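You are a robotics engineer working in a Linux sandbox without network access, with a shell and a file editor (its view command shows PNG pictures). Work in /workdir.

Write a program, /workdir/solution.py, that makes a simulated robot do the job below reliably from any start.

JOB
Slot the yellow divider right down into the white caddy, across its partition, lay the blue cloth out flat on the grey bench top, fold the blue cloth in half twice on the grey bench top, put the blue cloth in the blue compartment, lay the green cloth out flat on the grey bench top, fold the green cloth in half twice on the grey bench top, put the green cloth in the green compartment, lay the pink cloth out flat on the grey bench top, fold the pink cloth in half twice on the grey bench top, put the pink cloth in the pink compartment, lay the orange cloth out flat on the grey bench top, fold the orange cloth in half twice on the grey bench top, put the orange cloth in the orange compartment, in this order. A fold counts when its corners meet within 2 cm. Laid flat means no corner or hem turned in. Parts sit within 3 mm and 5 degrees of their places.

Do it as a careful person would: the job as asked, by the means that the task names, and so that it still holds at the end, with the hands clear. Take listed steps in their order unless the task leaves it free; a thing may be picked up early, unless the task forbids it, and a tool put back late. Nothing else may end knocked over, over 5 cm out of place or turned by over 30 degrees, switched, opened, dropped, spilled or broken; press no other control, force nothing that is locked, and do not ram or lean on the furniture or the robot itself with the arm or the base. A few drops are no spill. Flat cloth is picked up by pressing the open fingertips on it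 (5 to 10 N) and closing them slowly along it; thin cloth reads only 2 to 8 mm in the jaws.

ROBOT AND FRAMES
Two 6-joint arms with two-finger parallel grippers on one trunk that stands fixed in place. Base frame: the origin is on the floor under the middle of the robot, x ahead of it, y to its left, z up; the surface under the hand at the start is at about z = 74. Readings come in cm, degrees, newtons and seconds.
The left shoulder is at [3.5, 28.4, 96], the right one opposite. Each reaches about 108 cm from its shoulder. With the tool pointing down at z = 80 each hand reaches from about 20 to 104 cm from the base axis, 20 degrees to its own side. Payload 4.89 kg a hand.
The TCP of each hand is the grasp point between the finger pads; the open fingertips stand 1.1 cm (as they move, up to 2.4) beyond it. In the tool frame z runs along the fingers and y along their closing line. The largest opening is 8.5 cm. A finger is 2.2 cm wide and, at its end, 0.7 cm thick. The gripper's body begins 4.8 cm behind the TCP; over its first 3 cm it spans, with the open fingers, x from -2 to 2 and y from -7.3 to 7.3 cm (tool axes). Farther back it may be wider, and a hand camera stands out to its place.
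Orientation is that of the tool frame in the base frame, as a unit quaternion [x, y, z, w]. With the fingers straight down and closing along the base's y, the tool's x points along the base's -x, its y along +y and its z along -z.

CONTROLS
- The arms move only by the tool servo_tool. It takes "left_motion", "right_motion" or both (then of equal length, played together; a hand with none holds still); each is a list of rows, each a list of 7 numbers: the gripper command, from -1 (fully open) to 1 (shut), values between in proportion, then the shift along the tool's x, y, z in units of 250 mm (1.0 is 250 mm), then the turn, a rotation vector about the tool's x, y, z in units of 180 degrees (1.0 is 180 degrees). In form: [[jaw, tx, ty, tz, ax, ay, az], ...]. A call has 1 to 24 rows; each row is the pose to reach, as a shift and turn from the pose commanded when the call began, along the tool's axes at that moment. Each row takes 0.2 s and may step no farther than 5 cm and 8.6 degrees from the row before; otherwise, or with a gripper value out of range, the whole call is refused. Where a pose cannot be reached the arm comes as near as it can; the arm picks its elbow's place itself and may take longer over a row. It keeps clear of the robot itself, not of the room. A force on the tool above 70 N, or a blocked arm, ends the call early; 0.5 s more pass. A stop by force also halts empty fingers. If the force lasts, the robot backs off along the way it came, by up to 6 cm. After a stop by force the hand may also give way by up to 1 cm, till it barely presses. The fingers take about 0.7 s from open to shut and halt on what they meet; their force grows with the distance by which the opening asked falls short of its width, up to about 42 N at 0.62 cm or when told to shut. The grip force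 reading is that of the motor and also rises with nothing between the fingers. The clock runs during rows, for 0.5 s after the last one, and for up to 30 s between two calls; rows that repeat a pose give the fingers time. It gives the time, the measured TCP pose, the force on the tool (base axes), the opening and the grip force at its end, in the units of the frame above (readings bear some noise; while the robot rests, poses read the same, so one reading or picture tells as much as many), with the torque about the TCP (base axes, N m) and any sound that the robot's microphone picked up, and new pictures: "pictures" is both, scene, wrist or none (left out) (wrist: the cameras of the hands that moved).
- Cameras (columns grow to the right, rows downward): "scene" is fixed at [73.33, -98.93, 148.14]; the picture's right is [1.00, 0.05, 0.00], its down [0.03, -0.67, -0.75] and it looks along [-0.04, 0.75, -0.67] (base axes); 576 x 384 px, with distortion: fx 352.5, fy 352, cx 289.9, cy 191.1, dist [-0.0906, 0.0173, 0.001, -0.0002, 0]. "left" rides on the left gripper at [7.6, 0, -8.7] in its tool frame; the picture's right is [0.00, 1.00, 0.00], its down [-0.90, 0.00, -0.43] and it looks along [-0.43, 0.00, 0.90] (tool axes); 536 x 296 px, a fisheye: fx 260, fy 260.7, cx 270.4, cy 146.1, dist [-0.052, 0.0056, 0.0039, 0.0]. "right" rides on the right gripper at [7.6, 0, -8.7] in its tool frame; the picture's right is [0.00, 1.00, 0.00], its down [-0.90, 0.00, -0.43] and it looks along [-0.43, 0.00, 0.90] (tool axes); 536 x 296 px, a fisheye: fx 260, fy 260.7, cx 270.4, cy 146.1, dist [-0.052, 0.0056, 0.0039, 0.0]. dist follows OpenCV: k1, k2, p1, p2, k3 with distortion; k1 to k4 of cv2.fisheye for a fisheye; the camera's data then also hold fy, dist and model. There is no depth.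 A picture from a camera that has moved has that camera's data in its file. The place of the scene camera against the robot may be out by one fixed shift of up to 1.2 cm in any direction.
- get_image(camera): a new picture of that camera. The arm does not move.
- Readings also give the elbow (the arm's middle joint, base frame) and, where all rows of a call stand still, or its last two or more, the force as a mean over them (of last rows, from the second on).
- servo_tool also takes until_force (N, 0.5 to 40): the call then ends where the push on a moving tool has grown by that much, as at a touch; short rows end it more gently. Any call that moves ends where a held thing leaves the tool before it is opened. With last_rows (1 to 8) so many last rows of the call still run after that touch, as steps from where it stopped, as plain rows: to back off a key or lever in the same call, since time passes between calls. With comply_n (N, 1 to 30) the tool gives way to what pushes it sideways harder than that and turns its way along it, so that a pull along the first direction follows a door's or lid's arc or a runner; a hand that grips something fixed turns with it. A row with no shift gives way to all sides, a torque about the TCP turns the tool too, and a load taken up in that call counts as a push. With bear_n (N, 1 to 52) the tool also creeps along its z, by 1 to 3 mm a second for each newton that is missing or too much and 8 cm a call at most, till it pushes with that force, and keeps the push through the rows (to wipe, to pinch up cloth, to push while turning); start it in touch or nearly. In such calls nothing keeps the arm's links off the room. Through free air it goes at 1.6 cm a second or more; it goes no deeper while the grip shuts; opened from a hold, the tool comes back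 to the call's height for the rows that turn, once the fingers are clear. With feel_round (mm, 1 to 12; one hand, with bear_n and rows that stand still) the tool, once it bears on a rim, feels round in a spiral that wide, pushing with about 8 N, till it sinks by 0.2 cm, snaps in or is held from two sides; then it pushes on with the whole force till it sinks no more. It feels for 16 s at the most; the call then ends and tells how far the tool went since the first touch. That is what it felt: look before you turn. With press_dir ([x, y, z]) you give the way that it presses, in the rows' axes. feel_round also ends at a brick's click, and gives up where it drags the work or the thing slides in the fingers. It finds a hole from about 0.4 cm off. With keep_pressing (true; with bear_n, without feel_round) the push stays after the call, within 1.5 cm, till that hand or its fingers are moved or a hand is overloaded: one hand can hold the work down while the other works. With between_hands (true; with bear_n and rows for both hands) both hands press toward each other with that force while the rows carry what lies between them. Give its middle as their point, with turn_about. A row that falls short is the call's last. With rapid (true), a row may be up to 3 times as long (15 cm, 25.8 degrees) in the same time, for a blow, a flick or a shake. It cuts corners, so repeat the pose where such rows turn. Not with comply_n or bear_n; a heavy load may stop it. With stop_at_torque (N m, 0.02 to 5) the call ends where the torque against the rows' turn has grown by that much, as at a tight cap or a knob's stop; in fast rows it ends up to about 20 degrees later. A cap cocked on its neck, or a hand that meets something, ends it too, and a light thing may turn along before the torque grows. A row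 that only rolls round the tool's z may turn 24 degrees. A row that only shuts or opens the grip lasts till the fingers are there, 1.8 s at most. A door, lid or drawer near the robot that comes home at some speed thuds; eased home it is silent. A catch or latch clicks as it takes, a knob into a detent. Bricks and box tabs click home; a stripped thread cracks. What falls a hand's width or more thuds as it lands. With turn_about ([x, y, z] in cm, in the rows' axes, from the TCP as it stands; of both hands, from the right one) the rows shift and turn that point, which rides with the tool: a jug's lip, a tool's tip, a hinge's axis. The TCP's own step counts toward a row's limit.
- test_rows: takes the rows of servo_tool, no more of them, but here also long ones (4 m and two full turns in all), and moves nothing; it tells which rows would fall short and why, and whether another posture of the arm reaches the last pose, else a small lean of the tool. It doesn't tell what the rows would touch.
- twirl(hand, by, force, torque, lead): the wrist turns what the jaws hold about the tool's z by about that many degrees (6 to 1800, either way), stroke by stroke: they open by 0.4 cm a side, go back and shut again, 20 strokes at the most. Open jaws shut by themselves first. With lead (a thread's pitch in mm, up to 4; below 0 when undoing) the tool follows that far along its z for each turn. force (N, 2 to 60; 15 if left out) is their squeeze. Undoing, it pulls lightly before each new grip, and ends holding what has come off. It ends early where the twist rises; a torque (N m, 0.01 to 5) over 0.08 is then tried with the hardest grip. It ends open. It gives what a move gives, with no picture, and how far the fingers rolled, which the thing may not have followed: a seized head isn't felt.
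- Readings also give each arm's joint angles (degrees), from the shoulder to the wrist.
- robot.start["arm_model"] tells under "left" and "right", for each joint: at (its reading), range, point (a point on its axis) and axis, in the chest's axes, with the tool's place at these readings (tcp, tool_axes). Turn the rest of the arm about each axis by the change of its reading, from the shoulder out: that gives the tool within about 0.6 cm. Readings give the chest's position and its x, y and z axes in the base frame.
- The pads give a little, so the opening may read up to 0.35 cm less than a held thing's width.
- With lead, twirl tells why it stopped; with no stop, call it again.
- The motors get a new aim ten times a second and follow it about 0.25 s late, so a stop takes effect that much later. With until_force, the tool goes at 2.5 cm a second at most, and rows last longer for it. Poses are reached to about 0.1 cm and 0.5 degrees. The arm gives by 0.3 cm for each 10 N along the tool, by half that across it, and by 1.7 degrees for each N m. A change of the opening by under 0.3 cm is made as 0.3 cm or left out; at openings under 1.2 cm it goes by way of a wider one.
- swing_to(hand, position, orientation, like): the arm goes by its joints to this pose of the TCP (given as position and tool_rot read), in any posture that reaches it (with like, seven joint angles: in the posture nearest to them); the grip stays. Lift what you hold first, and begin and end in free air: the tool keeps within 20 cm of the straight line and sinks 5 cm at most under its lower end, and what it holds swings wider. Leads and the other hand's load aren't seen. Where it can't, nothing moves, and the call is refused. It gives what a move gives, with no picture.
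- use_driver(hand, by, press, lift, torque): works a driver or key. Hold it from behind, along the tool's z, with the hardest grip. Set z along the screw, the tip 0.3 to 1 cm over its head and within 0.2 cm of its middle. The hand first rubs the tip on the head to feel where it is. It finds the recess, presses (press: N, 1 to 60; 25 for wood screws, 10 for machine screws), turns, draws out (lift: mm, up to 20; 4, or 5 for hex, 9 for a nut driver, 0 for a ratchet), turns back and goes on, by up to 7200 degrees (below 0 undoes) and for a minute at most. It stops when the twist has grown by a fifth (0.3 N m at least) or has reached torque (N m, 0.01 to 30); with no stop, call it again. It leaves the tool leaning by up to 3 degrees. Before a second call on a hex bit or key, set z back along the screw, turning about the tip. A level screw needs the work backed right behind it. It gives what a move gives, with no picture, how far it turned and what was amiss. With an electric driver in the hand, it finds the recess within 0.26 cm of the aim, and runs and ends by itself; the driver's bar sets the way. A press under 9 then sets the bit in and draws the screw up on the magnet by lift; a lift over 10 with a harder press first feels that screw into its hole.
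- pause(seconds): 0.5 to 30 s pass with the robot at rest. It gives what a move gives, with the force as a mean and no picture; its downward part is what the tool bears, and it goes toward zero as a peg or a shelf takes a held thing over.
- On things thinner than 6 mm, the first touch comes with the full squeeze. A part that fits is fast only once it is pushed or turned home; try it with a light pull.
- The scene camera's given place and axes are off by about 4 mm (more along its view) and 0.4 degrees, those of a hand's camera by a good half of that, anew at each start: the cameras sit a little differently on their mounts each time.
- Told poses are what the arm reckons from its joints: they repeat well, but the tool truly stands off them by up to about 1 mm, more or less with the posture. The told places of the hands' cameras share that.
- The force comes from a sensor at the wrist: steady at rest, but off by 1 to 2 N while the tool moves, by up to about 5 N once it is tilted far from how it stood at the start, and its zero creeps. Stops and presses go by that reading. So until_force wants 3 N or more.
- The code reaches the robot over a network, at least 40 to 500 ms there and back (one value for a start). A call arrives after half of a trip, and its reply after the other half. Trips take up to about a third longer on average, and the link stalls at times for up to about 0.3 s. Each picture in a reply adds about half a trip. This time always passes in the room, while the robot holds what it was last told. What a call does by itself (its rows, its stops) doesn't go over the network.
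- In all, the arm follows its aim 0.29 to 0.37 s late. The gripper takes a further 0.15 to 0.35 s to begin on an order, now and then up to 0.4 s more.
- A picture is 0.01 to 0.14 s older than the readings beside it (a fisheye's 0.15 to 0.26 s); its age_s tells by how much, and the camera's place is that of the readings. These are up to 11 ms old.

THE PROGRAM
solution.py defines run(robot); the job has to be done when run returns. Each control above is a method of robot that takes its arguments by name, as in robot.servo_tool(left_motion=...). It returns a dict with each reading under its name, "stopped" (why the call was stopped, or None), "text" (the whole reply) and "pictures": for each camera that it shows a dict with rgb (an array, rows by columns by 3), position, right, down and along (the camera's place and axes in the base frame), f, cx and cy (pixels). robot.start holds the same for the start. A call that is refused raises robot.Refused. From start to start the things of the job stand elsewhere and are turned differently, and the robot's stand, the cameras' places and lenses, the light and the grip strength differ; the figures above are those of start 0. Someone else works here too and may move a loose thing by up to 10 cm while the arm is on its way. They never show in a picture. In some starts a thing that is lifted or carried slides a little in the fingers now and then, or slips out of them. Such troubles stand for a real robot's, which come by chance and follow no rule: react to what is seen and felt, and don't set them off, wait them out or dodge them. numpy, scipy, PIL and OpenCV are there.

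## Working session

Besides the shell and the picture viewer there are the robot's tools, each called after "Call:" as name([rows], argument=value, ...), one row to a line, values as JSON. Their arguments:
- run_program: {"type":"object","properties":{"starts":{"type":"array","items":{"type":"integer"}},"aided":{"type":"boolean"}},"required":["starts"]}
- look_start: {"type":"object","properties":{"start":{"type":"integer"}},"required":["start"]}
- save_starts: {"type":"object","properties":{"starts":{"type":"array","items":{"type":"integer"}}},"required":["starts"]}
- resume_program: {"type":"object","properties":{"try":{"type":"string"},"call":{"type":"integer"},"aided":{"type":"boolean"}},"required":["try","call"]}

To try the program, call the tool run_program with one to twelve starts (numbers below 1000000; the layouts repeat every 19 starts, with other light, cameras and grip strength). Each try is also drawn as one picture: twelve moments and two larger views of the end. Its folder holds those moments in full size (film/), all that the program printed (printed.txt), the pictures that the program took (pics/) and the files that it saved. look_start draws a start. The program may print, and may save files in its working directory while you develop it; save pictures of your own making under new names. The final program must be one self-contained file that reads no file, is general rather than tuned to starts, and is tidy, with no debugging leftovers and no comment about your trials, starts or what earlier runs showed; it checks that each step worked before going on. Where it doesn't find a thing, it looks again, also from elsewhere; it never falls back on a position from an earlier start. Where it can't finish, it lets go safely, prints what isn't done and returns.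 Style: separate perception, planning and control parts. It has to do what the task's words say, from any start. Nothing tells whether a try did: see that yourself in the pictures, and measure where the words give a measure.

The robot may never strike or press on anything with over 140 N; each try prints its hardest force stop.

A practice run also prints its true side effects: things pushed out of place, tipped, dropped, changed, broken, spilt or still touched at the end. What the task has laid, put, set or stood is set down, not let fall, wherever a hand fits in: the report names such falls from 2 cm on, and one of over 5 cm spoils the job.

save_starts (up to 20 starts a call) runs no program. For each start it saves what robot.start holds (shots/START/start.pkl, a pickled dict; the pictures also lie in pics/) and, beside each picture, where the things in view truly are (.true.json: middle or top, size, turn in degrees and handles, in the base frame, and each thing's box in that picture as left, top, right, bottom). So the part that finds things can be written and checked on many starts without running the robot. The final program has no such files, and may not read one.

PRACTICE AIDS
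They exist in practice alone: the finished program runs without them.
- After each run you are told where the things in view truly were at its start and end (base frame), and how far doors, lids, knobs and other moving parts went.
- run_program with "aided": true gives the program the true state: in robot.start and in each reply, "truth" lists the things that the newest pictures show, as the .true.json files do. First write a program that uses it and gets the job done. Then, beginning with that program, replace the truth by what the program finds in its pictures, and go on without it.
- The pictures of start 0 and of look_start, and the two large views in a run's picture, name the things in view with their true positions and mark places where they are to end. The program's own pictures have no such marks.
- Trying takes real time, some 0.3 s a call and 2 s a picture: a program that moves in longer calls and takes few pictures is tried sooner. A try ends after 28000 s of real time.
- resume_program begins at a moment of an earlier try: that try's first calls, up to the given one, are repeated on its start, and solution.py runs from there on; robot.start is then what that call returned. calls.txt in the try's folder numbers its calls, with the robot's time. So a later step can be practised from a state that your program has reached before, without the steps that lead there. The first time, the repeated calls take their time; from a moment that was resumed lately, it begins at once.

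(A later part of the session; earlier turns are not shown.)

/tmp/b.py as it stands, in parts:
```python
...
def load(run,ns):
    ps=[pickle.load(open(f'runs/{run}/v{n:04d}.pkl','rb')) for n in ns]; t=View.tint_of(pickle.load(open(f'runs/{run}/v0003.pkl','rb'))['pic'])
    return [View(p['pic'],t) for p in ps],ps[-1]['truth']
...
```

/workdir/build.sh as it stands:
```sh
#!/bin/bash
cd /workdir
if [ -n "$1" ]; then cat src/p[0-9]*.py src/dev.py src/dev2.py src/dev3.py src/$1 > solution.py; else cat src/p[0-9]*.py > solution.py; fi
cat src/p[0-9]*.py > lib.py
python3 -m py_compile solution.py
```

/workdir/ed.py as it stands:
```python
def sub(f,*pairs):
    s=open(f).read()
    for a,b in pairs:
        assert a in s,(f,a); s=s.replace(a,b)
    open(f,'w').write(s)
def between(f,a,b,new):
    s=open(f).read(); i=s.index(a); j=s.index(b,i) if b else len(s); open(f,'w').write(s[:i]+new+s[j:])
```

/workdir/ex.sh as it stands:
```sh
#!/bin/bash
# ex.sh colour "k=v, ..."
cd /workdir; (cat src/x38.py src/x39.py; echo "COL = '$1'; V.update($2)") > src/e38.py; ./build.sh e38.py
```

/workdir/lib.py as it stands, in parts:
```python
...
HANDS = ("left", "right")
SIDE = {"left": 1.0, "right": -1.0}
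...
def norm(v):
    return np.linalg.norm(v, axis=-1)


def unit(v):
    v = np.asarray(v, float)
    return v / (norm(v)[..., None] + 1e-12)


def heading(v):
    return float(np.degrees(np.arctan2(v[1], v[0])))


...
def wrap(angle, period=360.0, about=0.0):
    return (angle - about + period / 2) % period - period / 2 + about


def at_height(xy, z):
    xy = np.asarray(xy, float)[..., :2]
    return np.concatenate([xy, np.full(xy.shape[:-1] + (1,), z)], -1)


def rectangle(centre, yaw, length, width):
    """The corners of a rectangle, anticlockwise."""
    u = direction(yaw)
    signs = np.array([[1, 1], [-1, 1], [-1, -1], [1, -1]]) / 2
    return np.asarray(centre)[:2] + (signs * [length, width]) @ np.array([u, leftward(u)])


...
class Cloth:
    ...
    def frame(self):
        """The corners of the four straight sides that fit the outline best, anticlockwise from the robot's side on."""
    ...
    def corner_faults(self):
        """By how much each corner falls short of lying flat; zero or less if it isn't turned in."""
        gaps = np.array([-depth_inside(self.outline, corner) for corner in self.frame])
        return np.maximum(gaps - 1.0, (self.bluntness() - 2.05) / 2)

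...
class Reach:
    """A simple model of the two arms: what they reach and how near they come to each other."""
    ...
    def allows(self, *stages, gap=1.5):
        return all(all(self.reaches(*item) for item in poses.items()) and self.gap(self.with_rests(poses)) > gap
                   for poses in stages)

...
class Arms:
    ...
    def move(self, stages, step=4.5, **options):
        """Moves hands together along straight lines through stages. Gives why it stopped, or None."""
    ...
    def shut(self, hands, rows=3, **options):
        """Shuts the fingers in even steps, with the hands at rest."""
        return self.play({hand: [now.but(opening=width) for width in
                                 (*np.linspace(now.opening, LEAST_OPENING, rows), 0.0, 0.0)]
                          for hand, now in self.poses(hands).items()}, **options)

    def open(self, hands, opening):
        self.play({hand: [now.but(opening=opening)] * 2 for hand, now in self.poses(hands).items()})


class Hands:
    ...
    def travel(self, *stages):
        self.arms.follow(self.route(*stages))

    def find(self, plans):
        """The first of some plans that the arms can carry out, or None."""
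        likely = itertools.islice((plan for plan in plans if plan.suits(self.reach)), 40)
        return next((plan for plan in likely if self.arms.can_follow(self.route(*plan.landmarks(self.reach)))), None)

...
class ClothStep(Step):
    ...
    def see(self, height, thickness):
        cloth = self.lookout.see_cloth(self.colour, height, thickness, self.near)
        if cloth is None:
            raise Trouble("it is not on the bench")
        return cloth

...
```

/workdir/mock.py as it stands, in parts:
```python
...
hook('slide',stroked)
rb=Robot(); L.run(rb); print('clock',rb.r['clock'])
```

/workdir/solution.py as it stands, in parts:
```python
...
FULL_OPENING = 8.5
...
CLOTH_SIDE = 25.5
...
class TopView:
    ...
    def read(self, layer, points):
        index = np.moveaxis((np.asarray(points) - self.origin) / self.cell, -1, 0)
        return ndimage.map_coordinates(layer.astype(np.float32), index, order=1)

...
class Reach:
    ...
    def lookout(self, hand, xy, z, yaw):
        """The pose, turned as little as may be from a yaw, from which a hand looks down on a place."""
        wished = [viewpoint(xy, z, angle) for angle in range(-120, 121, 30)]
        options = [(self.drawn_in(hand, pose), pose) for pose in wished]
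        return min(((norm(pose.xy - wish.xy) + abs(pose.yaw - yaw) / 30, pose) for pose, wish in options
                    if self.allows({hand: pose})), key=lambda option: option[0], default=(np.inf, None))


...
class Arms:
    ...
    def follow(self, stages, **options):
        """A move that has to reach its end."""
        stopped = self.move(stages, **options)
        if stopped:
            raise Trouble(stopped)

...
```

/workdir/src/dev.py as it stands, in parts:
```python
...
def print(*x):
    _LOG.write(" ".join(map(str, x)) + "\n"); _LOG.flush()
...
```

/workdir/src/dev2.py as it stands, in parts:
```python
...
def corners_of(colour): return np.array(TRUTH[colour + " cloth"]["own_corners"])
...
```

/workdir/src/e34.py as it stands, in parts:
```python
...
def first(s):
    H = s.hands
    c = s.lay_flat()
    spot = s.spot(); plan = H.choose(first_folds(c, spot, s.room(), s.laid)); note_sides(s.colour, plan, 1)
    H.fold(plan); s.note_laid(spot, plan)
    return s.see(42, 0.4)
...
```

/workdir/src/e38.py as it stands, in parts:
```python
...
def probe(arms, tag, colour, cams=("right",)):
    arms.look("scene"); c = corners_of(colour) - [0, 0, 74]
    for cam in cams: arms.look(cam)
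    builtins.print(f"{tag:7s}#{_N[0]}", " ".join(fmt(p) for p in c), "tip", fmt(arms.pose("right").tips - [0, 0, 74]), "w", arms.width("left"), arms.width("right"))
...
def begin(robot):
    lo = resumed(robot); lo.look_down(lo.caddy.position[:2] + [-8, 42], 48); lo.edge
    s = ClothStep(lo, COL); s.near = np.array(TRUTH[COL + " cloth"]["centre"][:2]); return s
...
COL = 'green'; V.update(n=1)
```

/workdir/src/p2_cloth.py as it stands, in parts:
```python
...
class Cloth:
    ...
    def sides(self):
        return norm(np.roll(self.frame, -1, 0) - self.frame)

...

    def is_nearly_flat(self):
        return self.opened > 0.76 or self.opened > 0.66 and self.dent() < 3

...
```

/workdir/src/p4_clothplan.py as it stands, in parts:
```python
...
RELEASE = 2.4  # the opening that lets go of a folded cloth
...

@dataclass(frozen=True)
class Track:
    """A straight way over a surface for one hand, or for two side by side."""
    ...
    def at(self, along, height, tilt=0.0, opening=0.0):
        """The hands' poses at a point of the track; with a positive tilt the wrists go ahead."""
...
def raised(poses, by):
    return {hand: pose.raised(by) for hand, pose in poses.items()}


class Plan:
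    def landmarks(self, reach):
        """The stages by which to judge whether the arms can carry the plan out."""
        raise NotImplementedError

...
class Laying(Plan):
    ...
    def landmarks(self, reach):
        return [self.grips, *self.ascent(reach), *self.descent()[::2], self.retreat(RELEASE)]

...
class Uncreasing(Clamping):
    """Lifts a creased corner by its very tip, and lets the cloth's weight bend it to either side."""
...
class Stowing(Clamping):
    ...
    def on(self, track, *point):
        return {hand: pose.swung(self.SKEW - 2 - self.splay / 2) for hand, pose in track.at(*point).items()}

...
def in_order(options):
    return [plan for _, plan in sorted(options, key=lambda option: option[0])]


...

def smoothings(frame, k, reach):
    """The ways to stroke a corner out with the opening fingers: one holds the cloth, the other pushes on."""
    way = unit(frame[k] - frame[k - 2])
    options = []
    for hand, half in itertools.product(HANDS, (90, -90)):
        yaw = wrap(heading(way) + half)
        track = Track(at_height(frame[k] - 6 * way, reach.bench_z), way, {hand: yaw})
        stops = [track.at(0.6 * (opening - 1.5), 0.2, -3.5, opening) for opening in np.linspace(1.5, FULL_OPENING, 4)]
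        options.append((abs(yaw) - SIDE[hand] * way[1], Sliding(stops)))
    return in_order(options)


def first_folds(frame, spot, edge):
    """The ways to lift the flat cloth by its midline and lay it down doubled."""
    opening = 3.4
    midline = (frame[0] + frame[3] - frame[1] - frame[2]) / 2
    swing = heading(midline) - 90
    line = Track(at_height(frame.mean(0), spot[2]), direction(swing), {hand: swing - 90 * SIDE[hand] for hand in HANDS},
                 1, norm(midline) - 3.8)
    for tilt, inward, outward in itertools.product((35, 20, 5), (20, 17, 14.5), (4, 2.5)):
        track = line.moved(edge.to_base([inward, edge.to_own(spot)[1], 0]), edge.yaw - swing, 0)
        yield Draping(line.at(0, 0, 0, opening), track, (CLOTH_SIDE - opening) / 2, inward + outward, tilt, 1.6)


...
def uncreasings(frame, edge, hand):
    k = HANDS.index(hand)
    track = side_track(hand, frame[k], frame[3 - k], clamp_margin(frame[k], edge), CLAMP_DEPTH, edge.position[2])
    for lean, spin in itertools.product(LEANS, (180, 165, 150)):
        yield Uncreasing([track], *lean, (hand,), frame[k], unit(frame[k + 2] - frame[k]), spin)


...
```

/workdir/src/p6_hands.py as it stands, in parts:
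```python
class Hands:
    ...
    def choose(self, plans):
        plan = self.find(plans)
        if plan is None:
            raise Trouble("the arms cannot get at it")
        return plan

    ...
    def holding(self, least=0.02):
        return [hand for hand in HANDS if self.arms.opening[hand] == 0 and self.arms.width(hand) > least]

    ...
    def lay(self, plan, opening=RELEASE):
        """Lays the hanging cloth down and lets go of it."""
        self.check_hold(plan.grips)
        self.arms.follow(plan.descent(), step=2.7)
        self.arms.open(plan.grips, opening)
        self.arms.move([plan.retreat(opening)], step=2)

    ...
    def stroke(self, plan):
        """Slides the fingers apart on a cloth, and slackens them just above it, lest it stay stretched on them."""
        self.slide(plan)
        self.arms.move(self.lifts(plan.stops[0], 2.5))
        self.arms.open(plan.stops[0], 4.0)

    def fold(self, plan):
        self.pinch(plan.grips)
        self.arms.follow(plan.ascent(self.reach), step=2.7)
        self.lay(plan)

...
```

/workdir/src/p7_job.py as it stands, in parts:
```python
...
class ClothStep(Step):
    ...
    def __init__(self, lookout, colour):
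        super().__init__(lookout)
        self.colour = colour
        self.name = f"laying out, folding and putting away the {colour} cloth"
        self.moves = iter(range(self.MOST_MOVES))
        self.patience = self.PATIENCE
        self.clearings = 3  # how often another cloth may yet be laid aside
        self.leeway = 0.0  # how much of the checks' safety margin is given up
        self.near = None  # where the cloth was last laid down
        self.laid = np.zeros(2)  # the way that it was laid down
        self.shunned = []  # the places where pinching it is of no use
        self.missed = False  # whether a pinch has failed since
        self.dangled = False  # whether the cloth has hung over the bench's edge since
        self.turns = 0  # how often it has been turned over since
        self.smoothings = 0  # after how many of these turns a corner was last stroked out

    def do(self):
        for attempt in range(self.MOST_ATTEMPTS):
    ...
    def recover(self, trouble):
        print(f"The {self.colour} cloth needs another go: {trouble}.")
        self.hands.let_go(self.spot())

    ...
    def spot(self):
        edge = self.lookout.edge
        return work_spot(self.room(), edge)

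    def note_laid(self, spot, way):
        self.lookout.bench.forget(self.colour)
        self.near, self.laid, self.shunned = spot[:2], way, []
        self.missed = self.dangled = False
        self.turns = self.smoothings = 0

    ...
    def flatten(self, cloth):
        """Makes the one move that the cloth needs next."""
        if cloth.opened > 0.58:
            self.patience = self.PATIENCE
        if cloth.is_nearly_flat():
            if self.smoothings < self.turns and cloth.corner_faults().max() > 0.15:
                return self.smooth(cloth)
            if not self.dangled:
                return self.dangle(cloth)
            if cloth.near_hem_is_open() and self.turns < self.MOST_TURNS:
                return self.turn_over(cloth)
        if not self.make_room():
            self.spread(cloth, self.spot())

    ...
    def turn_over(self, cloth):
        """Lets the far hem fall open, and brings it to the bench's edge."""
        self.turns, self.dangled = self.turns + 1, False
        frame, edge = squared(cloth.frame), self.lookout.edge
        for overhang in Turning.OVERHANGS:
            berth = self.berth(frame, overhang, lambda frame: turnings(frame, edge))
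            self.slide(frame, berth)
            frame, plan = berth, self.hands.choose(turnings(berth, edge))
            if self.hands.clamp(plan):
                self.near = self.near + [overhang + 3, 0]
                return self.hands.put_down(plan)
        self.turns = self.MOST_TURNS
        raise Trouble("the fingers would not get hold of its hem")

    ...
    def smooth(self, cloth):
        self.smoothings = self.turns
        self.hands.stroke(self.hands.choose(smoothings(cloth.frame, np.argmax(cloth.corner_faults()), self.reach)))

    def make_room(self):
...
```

View /workdir/v/a.png

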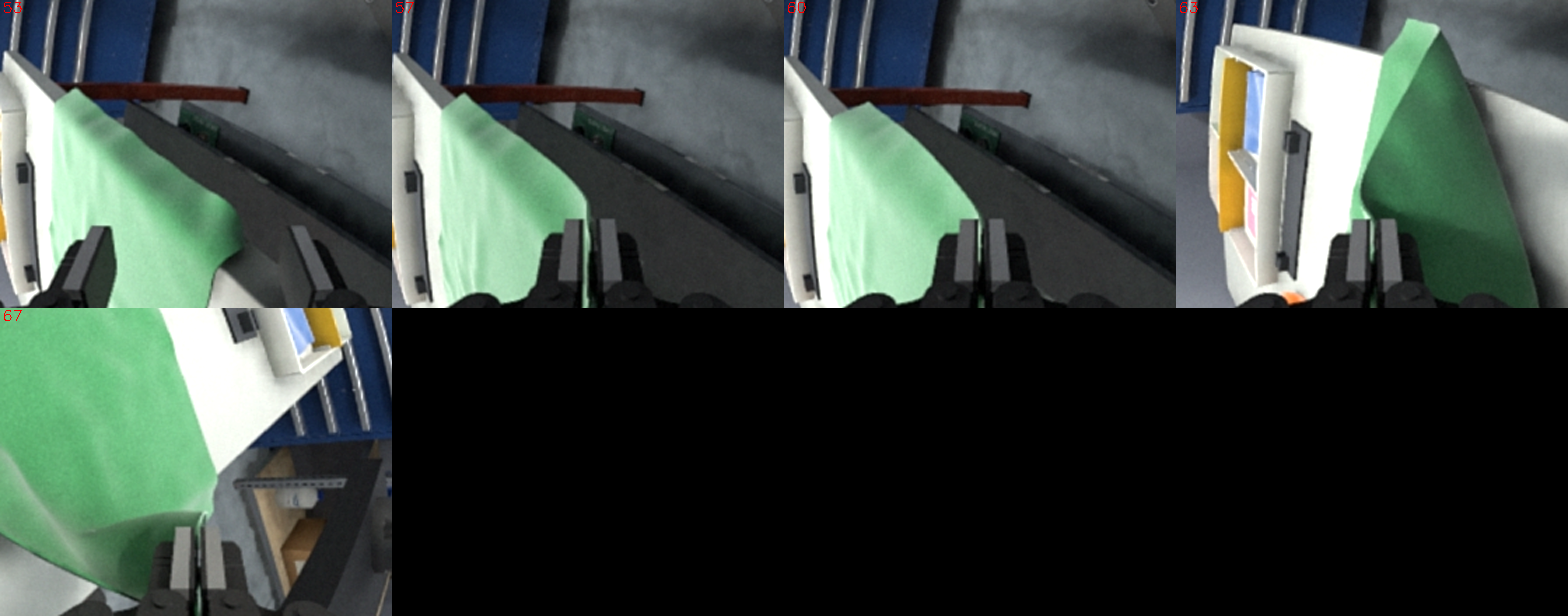

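```bash
cd /workdir && cp old/src_062a/p*.py src/ && cat > /tmp/e.py <<'E'
from ed import sub
sub('src/p4_clothplan.py',
('''@dataclass(frozen=True)
class Sliding(Plan):''','''class Uncreasing(Laying):
    """Draws a corner that stands up in over the cloth by its very tip, which bends it against its crease, and back."""

    def ascent(self, reach):
        return [self.track.at(-along * self.free, height, share * self.tilt)
                for along, height, share in ((0, 1.5, 0), (0.25, 7, 0.5), (0.6, 6, 1), (0.85, 2.2, 1), (1, 2, 1))]

    def descent(self):
        return [self.track.at(-along * self.free, height, 30)
                for along, height in ((0.8, 9), (0.4, 10.5), (0.07, 6), (-0.05, self.height))]

    def retreat(self, opening):
        return self.track.at(3.5, 3, 30, opening)

    def suits(self, reach):
        return reach.allows(*self.landmarks(reach))


@dataclass(frozen=True)
class Sliding(Plan):'''),
('''def first_folds(''','''def uncreasings(frame, k, reach):
    way = unit(frame[k] - frame[k - 2])
    options = []
    for hand, half, tilt in itertools.product(HANDS, (90, -90), (30, 15, 0)):
        yaw = wrap(heading(way) + half)
        track = Track(at_height(frame[k] - 1.1 * way, reach.bench_z), way, {hand: yaw})
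        options.append((abs(yaw) / 10 - SIDE[hand] * way[1] * 20 - 3 * tilt, Uncreasing(track.at(0, 0.5, 0, 3.0), track, 22, 0, tilt)))
    return in_order(options)


def first_folds('''))
E
PYTHONPATH=.:$PYTHONPATH python3 /tmp/e.py; cat > src/x39.py <<'E'
V = dict(n=1)
def run(robot):
    s = begin(robot); H, A = s.hands, s.arms
    def look():
        c = s.see(48, 0.15); probe(s.arms, "flat", COL, ()); builtins.print(c.corner_faults().round(2)); return c
    c = look()
    for i in range(V["n"]):
        k = np.argmin(norm(c.frame - corners_of(COL)[3, :2]))
        plan = H.find(uncreasings(c.frame, k, s.reach)); (h,) = plan.grips
        builtins.print(h, plan.tilt, plan.track.origin, plan.track.yaws)
        P = lambda t: probe(A, t, COL, (h,))
        H.travel(raised(plan.grips, 1), plan.grips, plan.grips); A.shut(plan.grips); P("shut")
        A.move(plan.ascent(s.reach), step=2); P("over")
        A.move(plan.descent(), step=2.7); A.open(plan.grips, 2.4); A.move([plan.retreat(2.4)], step=2)
        c = look()
E
./ex.sh green "n=1"; cat > /tmp/a.py <<'E'
import pickle; from lib import *
for s,x in ((0,42.5),(3,27.5),(7,47.5)):
  r=Reach(pickle.load(open(f'shots/{s}/start.pkl','rb'))); r.bench_x=x
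  f=np.roll(rectangle([x+15,3],0,25.6,25.6),-1,0)
  print(s,[next(((p.track.yaws,p.tilt) for p in uncreasings(f,k,r) if p.suits(r)),None) for k in range(4)])
E
PYTHONPATH=.:$PYTHONPATH python3 /tmp/a.py
```

```text
0 [({'left': 45.0}, 30), ({'right': -45.0}, 30), ({'right': 45.0}, 30), ({'left': -45.0}, 30)]
3 [None, None, ({'right': 45.0}, 30), ({'left': -45.0}, 30)]
7 [({'left': 45.0}, 30), ({'right': -45.0}, 30), ({'right': 45.0}, 30), ({'left': -45.0}, 30)]
```

Call:
resume_program(try="053_start287", call=206, aided=true)

```text
start 287: the program ran to its end; ended at 564 s after 24 calls; force stops 0; side effects: none; picture: runs/064_start287/film.png
truly, at the start (base frame, cm): yellow divider middle [59.0, -21.0, 77.2], turned -90.0 degrees; blue cloth middle [49.8, 20.2, 75.8], its own corners [[54.8, 21.9, 74.1], [47.1, 24.3, 74.1], [40.1, 11.2, 74.3], [60.0, 14.9, 74.1]], 36% lying open; grey bench top top [65.0, -12.7, 74.0], turned -90.0 degrees; blue compartment top [50.6, -33.6, 74.4], turned -90.0 degrees; green cloth middle [69.5, 30.8, 75.8], its own corners [[71.9, 30.5, 74.1], [69.9, 24.2, 74.3], [74.8, 31.1, 78.0], [73.6, 40.7, 74.1]], 22% lying open; green compartment top [50.6, -50.4, 74.4], turned -90.0 degrees; pink cloth middle [82.7, 11.2, 75.4], its own corners [[78.9, 18.0, 74.1], [79.5, 10.2, 74.1], [89.2, -0.3, 74.1], [80.2, 9.1, 75.0]], 22% lying open; pink compartment top [67.4, -33.6, 74.4], turned -90.0 degrees; orange cloth middle [81.2, -12.5, 75.5], its own corners [[79.2, -3.5, 74.1], [85.4, -11.4, 74.1], [86.0, -22.7, 74.5], [69.4, -9.6, 74.1]], 38% lying open; orange compartment top [67.4, -50.4, 74.4], turned -90.0 degrees; divider stand middle [59.0, -21.0, 75.1], turned -90.0 degrees; white cloth caddy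 middle [59.0, -42.0, 76.0], turned -90.0 degrees
truly, at the end (base frame, cm): yellow divider middle [59.1, -41.8, 77.0], turned -90.0 degrees; blue cloth middle [50.7, -33.4, 75.1], its own corners [[56.1, -26.7, 75.1], [55.5, -26.5, 74.9], [55.6, -26.1, 74.5], [56.3, -27.4, 75.2]], 26% lying open; grey bench top top [65.0, -12.7, 74.0], turned -90.0 degrees; blue compartment top [50.7, -33.4, 74.4], turned -90.0 degrees; green cloth middle [55.0, 7.3, 74.1], its own corners [[42.2, 20.2, 74.1], [42.1, -5.5, 74.2], [67.9, -5.7, 74.1], [67.8, 19.8, 74.7]], 100% lying open; green compartment top [50.6, -50.2, 74.4], turned -90.0 degrees; pink cloth middle [82.7, 11.2, 75.4], its own corners [[78.8, 17.9, 74.1], [79.7, 10.3, 74.1], [89.2, -0.3, 74.1], [80.3, 9.2, 75.1]], 22% lying open; pink compartment top [67.5, -33.4, 74.4], turned -90.0 degrees; orange cloth middle [81.2, -12.5, 75.5], its own corners [[79.2, -3.4, 74.1], [85.4, -11.4, 74.1], [86.0, -22.7, 74.5], [69.5, -9.6, 74.1]], 38% lying open; orange compartment top [67.4, -50.2, 74.4], turned -90.0 degrees
flat   #8 [40.7 18.7 0.1] [40.8 -7.0 0.2] [66.5 -7.0 0.1] [65.6 17.8 1.5] tip [51.1 1.6 36.5] w 8.5 8.5
[-0.38 -0.54 -0.37  0.24]
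left 30 [65.69 18.39 73.92] {'left': -44.993050166021845}
shut   #13 [41.7 19.7 0.1] [41.6 -6.0 0.2] [67.4 -6.1 0.1] [66.0 18.2 1.5] tip [46.0 -50.0 28.9] w 0.15 8.5
over   #16 [41.7 19.7 0.1] [41.6 -6.0 0.2] [67.4 -6.1 0.1] [50.9 3.0 3.4] tip [46.0 -50.0 28.9] w 0.15 8.5
flat   #24 [42.2 20.2 0.1] [42.1 -5.5 0.2] [67.9 -5.7 0.1] [67.8 19.8 0.7] tip [52.4 3.4 41.6] w 8.5 8.5
[-0.37 -0.37 -0.38 -0.25]
```

```bash
cd /workdir
cat > /tmp/e.py <<'E'
from ed import sub
import re
s=open('src/p4_clothplan.py').read()
a=s.index('def smoothings('); b=s.index('def first_folds(')
s=s[:a]+'''def corner_tracks(frame, k, inward, z):
    """The tracks for one hand that lead out along the diagonal from so far inside a corner, the handiest first."""
    way = unit(frame[k] - frame[k - 2])
    yaws = wrap(heading(way) + 90), wrap(heading(way) - 90)
    return in_order((abs(yaw) - SIDE[hand] * way[1], Track(at_height(frame[k] - inward * way, z), way, {hand: yaw}))
                    for hand, yaw in itertools.product(HANDS, yaws))


def smoothings(frame, k, z):
    """The ways to stroke a corner out with the opening fingers: one holds the cloth, the other pushes on."""
    for track in corner_tracks(frame, k, 6, z):
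        yield Sliding([track.at(0.6 * (width - 1.5), 0.2, -3.5, width) for width in np.linspace(1.5, FULL_OPENING, 4)])


def uncreasings(frame, k, z):
    for tilt, track in itertools.product((30, 15, 0), corner_tracks(frame, k, 1.3, z)):
        yield Uncreasing(track.at(0, 0.5, 0, 3.0), track, 22, 1.0, tilt)


'''+s[b:]
a=s.index('class Uncreasing('); b=s.index('@dataclass(frozen=True)\nclass Sliding(')
s=s[:a]+'''class Uncreasing(Laying):
    """Takes a corner that stands up by its very tip and draws it over the cloth, which bends it against its crease."""

    def ascent(self, reach):
        return [self.track.at(-share * self.free, height, leaning * self.tilt)
                for share, height, leaning in ((0, 1.5, 0), (0.25, 7, 0.5), (0.6, 6, 1), (0.85, 2.2, 1), (1, 2, 1))]

    def descent(self):
        back = (-0.8 * self.free, 9), (-0.4 * self.free, 10.5), (-1.5, 6), (self.drag, self.height)
        return [self.track.at(along, height, self.tilt) for along, height in back]


'''+s[b:]
open('src/p4_clothplan.py','w').write(s)
sub('src/p6_hands.py',
("""    def fold(self, plan):""","""    def uncrease(self, plan):
        \"\"\"A corner that doesn't stand up stays below the fingers, and is left as it is.\"\"\"
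        self.travel(raised(plan.grips, 1), plan.grips, plan.grips)
        self.arms.shut(plan.grips)
        if not self.holding(0.04):
            return self.arms.open(plan.grips, RELEASE)
        self.arms.follow(plan.ascent(self.reach), step=2)
        self.lay(plan)

    def fold(self, plan):"""))
sub('src/p7_job.py',
("""        self.smoothings = 0  # after how many of these turns a corner was last stroked out
""","""        self.smoothings = 0  # after how many of these turns a corner was last stroked out
        self.uncreased = []  # the corners that have been bent back since the last of them
"""),
("self.near, self.laid, self.shunned = spot[:2], way, []","self.near, self.laid, self.shunned, self.uncreased = spot[:2], way, [], []"),
("""                return self.smooth(cloth)
""","""                return self.smooth(cloth)
            creased = [k for k in cloth.creased_corners() if k not in self.uncreased]
            if creased and (self.dangled or self.turns):
                return self.uncrease(cloth, creased[0])
"""),
("self.turns, self.dangled = self.turns + 1, False","self.turns, self.dangled, self.uncreased = self.turns + 1, False, []"),
("""        self.hands.stroke(self.hands.choose(smoothings(cloth.frame, np.argmax(cloth.corner_faults()), self.reach)))
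""","""        self.hands.stroke(self.hands.choose(smoothings(cloth.frame, np.argmax(cloth.corner_faults()), self.lookout.z)))

    def uncrease(self, cloth, k):
        self.uncreased.append(k)
        self.hands.uncrease(self.hands.choose(uncreasings(cloth.frame, k, self.lookout.z)))
"""))
sub('src/p2_cloth.py',
("""    def is_nearly_flat(self):""","""    def creased_corners(self):
        \"\"\"Those of the cloth's own corners whose very tips don't lie flat.\"\"\"
        return [k for k, fault in enumerate(self.corner_faults())
                if 0 < fault < 0.8 and self.sides[[k - 1, k]].min() > CLOTH_SIDE - 1.5]

    def is_nearly_flat(self):"""))
E
PYTHONPATH=.:$PYTHONPATH python3 /tmp/e.py; cat > src/x39.py <<'E'
V = dict(n=1)
def run(robot):
    s = begin(robot); H, A = s.hands, s.arms
    def look():
        c = s.see(48, 0.15); probe(s.arms, "flat", COL, ()); builtins.print(c.corner_faults().round(2), c.creased_corners()); return c
    def unc(c, k):
        t = A.reply["clock"]
        try: s.uncrease(c, k)
        except Trouble as e: builtins.print(e); s.recover(e)
        builtins.print("unc", k, round(A.reply["clock"] - t))
        return look()
    c = look(); s.smooth(c); c = look()
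    c = unc(c, 3)
    s.turn_over(c); c = look()
    c = unc(c, 3); c = unc(c, 0)
E
./build.sh; awk 'length>120' solution.py | wc -l; (for a in "3 bad" "4 bad"; do timeout 400 python3 mock.py $a 2>&1 | sort | uniq -c | tail -12 & done; wait); ./ex.sh green "n=1"; cat > /tmp/a.py <<'E'
import pickle; from lib import *
for s,x in ((0,42.5),(2,37.5),(4,32.5),(3,27.5),(7,47.5)):
  r=Reach(pickle.load(open(f'shots/{s}/start.pkl','rb'))); r.bench_x=x
  f=np.roll(rectangle([x+15,3],0,25.6,25.6),-1,0)
  print(s,[next(((p.track.yaws,p.tilt) for p in uncreasings(f,k,74) if p.suits(r)),None) for k in range(4)])
E
PYTHONPATH=.:$PYTHONPATH python3 /tmp/a.py
```

```text
0
      1 The green cloth needs another go: the corners of the first fold don't meet.
      1 The green cloth needs another go: the corners of the second fold don't meet.
      1 The job is done.
      1 The pink cloth needs another go: the corners of the first fold don't meet.
      1 The pink cloth needs another go: the fingers would not get hold of its hem.
      1 clock 1764.6
      1 Giving up: the green cloth would not lie flat.
      1 Not done: laying out, folding and putting away the green cloth; laying out, folding and putting away the pink cloth; laying out, folding and putting away the orange cloth.
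      1 The blue cloth needs another go: the corners of the first fold don't meet.
      1 The blue cloth needs another go: the corners of the second fold don't meet.
      2 The blue cloth needs another go: the fingers would not get hold of all its layers.
      1 The blue cloth needs another go: the fingers would not get hold of its hem.
      1 The green cloth needs another go: the fingers would not get hold of its hem.
      1 clock 3070.8
0 [({'left': 45.0}, 30), ({'right': -45.0}, 30), ({'right': 45.0}, 30), ({'left': -45.0}, 30)]
2 [({'left': 45.0}, 30), ({'right': -45.0}, 30), ({'right': 45.0}, 30), ({'left': -45.0}, 30)]
4 [({'right': 45.0}, 30), ({'right': -45.0}, 30), ({'right': 45.0}, 30), ({'left': -45.0}, 30)]
3 [({'right': 45.0}, 15), ({'right': -45.0}, 15), ({'right': 45.0}, 30), ({'left': -45.0}, 30)]
7 [({'left': 45.0}, 30), ({'right': -45.0}, 30), ({'right': 45.0}, 30), ({'left': -45.0}, 30)]
```

Call:
resume_program(try="053_start287", call=206, aided=true)

```text
start 287: the program ran to its end; ended at 677 s after 76 calls; force stops 0; side effects: none; picture: runs/065_start287/film.png
truly, at the start (base frame, cm): yellow divider middle [59.0, -21.0, 77.2], turned -90.0 degrees; blue cloth middle [49.8, 20.2, 75.8], its own corners [[54.8, 21.9, 74.1], [47.1, 24.3, 74.1], [40.1, 11.2, 74.3], [60.0, 14.9, 74.1]], 36% lying open; grey bench top top [65.0, -12.7, 74.0], turned -90.0 degrees; blue compartment top [50.6, -33.6, 74.4], turned -90.0 degrees; green cloth middle [69.5, 30.8, 75.8], its own corners [[71.9, 30.5, 74.1], [69.9, 24.2, 74.3], [74.8, 31.1, 78.0], [73.6, 40.7, 74.1]], 22% lying open; green compartment top [50.6, -50.4, 74.4], turned -90.0 degrees; pink cloth middle [82.7, 11.2, 75.4], its own corners [[78.9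, 18.0, 74.1], [79.5, 10.2, 74.1], [89.2, -0.3, 74.1], [80.2, 9.1, 75.0]], 22% lying open; pink compartment top [67.4, -33.6, 74.4], turned -90.0 degrees; orange cloth middle [81.2, -12.5, 75.5], its own corners [[79.2, -3.5, 74.1], [85.4, -11.4, 74.1], [86.0, -22.7, 74.5], [69.4, -9.6, 74.1]], 38% lying open; orange compartment top [67.4, -50.4, 74.4], turned -90.0 degrees; divider stand middle [59.0, -21.0, 75.1], turned -90.0 degrees; white cloth caddy middle [59.0, -42.0, 76.0], turned -90.0 degrees
truly, at the end (base frame, cm): yellow divider middle [59.1, -41.8, 77.0], turned -90.0 degrees; blue cloth middle [50.7, -33.4, 75.1], its own corners [[56.1, -26.7, 75.1], [55.5, -26.5, 74.9], [55.6, -26.1, 74.5], [56.3, -27.4, 75.2]], 26% lying open; grey bench top top [65.0, -12.7, 74.0], turned -90.0 degrees; blue compartment top [50.7, -33.4, 74.4], turned -90.0 degrees; green cloth middle [53.7, 3.8, 74.1], its own corners [[66.4, 16.6, 74.3], [66.6, -9.0, 74.1], [40.8, -9.0, 74.1], [41.0, 16.5, 74.1]], 100% lying open; green compartment top [50.6, -50.2, 74.4], turned -90.0 degrees; pink cloth middle [82.7, 11.2, 75.4], its own corners [[78.8, 17.9, 74.1], [79.7, 10.3, 74.1], [89.2, -0.3, 74.1], [80.3, 9.2, 75.1]], 22% lying open; pink compartment top [67.5, -33.4, 74.4], turned -90.0 degrees; orange cloth middle [81.2, -12.5, 75.5], its own corners [[79.2, -3.4, 74.1], [85.4, -11.4, 74.1], [86.0, -22.7, 74.5], [69.5, -9.6, 74.1]], 38% lying open; orange compartment top [67.4, -50.2, 74.4], turned -90.0 degrees; divider stand middle [59.0, -20.8, 75.1], turned -90.0 degrees
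flat   #8 [40.7 18.7 0.1] [40.8 -7.0 0.2] [66.5 -7.0 0.1] [65.6 17.8 1.5] tip [51.0 1.5 36.5] w 8.5 8.5
[-0.37 -0.41 -0.39  0.17] [3]
flat   #18 [41.3 19.3 0.1] [41.2 -6.4 0.2] [67.0 -6.6 0.1] [66.2 18.2 1.5] tip [51.6 2.5 41.6] w 8.5 8.5
[-0.34 -0.32 -0.35  0.24] [3]
unc 3 18
flat   #30 [41.9 19.8 0.1] [41.7 -5.9 0.2] [67.5 -6.1 0.1] [67.5 19.4 1.3] tip [52.1 3.0 41.6] w 8.5 8.5
[-0.29 -0.41 -0.37 -0.47] []
Turning 54 8 168
appr   #39 [35.6 16.3 -0.3] [35.7 -9.3 -0.8] [61.1 -9.5 0.1] [61.1 15.9 1.2] tip [35.8 -9.6 1.6] w 6.11 6.17
shut   #43 [35.7 15.9 1.5] [35.7 -8.8 1.9] [61.0 -9.5 0.1] [61.1 15.9 1.2] tip [35.8 -6.7 0.4] w 0.19 0.19
down   #48 [65.6 15.8 3.4] [65.7 -8.5 3.8] [40.5 -9.5 0.1] [40.4 16.2 0.1] tip [65.3 -6.4 2.4] w 0.19 0.15
out    #52 [66.0 16.2 0.4] [66.2 -9.2 0.1] [40.5 -9.5 0.1] [40.3 16.2 0.1] tip [65.7 -10.8 3.9] w 2.39 2.36
flat   #56 [66.0 16.2 0.4] [66.2 -9.2 0.1] [40.5 -9.5 0.1] [40.3 16.2 0.1] tip [50.7 -0.4 36.6] w 8.5 8.49
[-0.35 -0.39 -0.37 -0.37] []
unc 3 26
flat   #69 [66.4 16.6 0.3] [66.6 -9.0 0.1] [40.8 -9.0 0.1] [40.9 16.6 0.1] tip [51.3 0.0 41.6] w 8.5 8.49
[-0.26 -0.39 -0.39 -0.28] []
unc 0 9
flat   #76 [66.4 16.6 0.3] [66.6 -9.0 0.1] [40.8 -9.0 0.1] [41.0 16.5 0.1] tip [50.6 -0.3 36.7] w 8.5 8.49
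[-0.38 -0.35 -0.37 -0.38] []
```

```bash
cd /workdir && ./build.sh && sed 's/^rb=Robot(); /\
def tr(n):\
    o=getattr(L.ClothStep,n)\
    def w(s,*a): print(s.colour[0],n,*([round(a[0].opened,2),round(a[0].unevenness(),2),a[0].corner_faults().round(1)] if a and isinstance(a[0],L.Cloth) else []),"pink",cl["pink"].mean(0).round()); return o(s,*a)\
    setattr(L.ClothStep,n,w)\
for n in ("spread","dangle","turn_over","smooth","uncrease","make_room","fold"): tr(n)\
rb=Robot(); /' mock.py > /tmp/mock2.py; (for a in 3 4; do timeout 400 python3 /tmp/mock2.py $a bad > /tmp/m$a.txt 2>&1 & done; wait); tail -n2 /tmp/m3.txt /tmp/m4.txt; grep -l "Giving" /tmp/m[34].txt | xargs grep "^g " | head -50
```

```text
==> /tmp/m3.txt <==
Not done: laying out, folding and putting away the green cloth; laying out, folding and putting away the pink cloth; laying out, folding and putting away the orange cloth.
clock 3070.8

==> /tmp/m4.txt <==
The job is done.
clock 1763.8
g make_room pink [71. 10.]
g spread 0.32 40.78 [-0.4 -0.4 -0.3 -0.3] pink [71. 10.]
g make_room pink [51. -3.]
g make_room pink [51. -3.]
g make_room pink [51. -3.]
g make_room pink [51. -3.]
g spread 0.59 5.63 [-0.4 -0.5 -0.4 -0.4] pink [51. -3.]
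g dangle 0.85 5.51 [-0.5 -0.4  2.  -0.5] pink [51. -3.]
g turn_over 0.85 5.67 [-0.4 -0.4  2.1 -0.4] pink [51. -3.]
g make_room pink [51. -3.]
g spread 0.61 5.24 [ 1.2 -0.4 -0.4 -0.4] pink [51. -3.]
g dangle 0.95 2.48 [-0.5 -0.4  2.5 -0.4] pink [51. -3.]
g turn_over 0.95 2.03 [-0.5 -0.4  2.  -0.5] pink [51. -3.]
g make_room pink [51. -3.]
g spread 0.66 4.63 [-0.5 -0.5 -0.5 -0.5] pink [51. -3.]
g dangle 0.95 2.48 [-0.5 -0.4  2.5 -0.4] pink [51. -3.]
g turn_over 0.95 2.03 [-0.5 -0.4  2.  -0.5] pink [51. -3.]
g make_room pink [51. -3.]
g spread 0.66 4.63 [-0.5 -0.5 -0.5 -0.5] pink [51. -3.]
g dangle 0.95 2.48 [-0.5 -0.4  2.5 -0.4] pink [51. -3.]
g turn_over 0.95 2.12 [-0.5 -0.4  2.1 -0.5] pink [51. -3.]
g make_room pink [51. -3.]
g spread 0.65 4.63 [-0.4  1.3 -0.5 -0.5] pink [51. -3.]
g dangle 0.85 5.51 [-0.5 -0.4  2.  -0.5] pink [51. -3.]
g turn_over 0.95 2.03 [-0.5 -0.4  2.  -0.5] pink [51. -3.]
g make_room pink [51. -3.]
g spread 0.62 12.34 [-0.5  1.3 12.2 -0.5] pink [51. -3.]
g dangle 0.85 5.51 [-0.5 -0.4  2.  -0.5] pink [51. -3.]
g turn_over 0.85 5.67 [-0.4 -0.4  2.1 -0.4] pink [51. -3.]
g make_room pink [51. -3.]
g spread 0.62 12.35 [-0.5 -0.4 12.2 -0.5] pink [51. -3.]
g dangle 0.95 2.48 [-0.5 -0.4  2.5 -0.4] pink [51. -3.]
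g turn_over 0.95 2.12 [-0.5 -0.4  2.1 -0.5] pink [51. -3.]
g make_room pink [51. -3.]
g spread 0.6 5.01 [-0.5 -0.5  1.2 -0.5] pink [51. -3.]
g dangle 0.95 2.48 [-0.5 -0.4  2.5 -0.4] pink [51. -3.]
g turn_over 0.95 2.12 [-0.5 -0.4  2.1 -0.5] pink [51. -3.]
g make_room pink [51. -3.]
g spread 0.62 12.35 [-0.5 -0.4 12.2  1.3] pink [51. -3.]
g dangle 0.95 2.46 [-0.5 -0.4  2.5 -0.5] pink [51. -3.]
g turn_over 0.95 2.25 [-0.4 -0.5  2.3 -0.4] pink [51. -3.]
g make_room pink [51. -3.]
g spread 0.59 5.1 [-0.5 -0.4  1.2 -0.5] pink [51. -3.]
g dangle 0.95 2.48 [-0.5 -0.4  2.5 -0.4] pink [51. -3.]
g turn_over 0.95 2.03 [-0.5 -0.4  2.  -0.5] pink [51. -3.]
g make_room pink [51. -3.]
g spread 0.65 4.63 [-0.4  1.3 -0.5 -0.5] pink [51. -3.]
g dangle 0.85 5.51 [-0.5 -0.4  2.  -0.5] pink [51. -3.]
g turn_over 0.85 5.67 [-0.4 -0.4  2.1 -0.4] pink [51. -3.]
g make_room pink [51. -3.]
```

```bash
cd /workdir && ./build.sh && cp solution.py old/solution_066.py && mkdir -p old/src_066 && cp src/p*.py old/src_066/ && grep -c "truth\|TRUTH" solution.py; wc -l solution.py
```

```text
0
2118 solution.py
```

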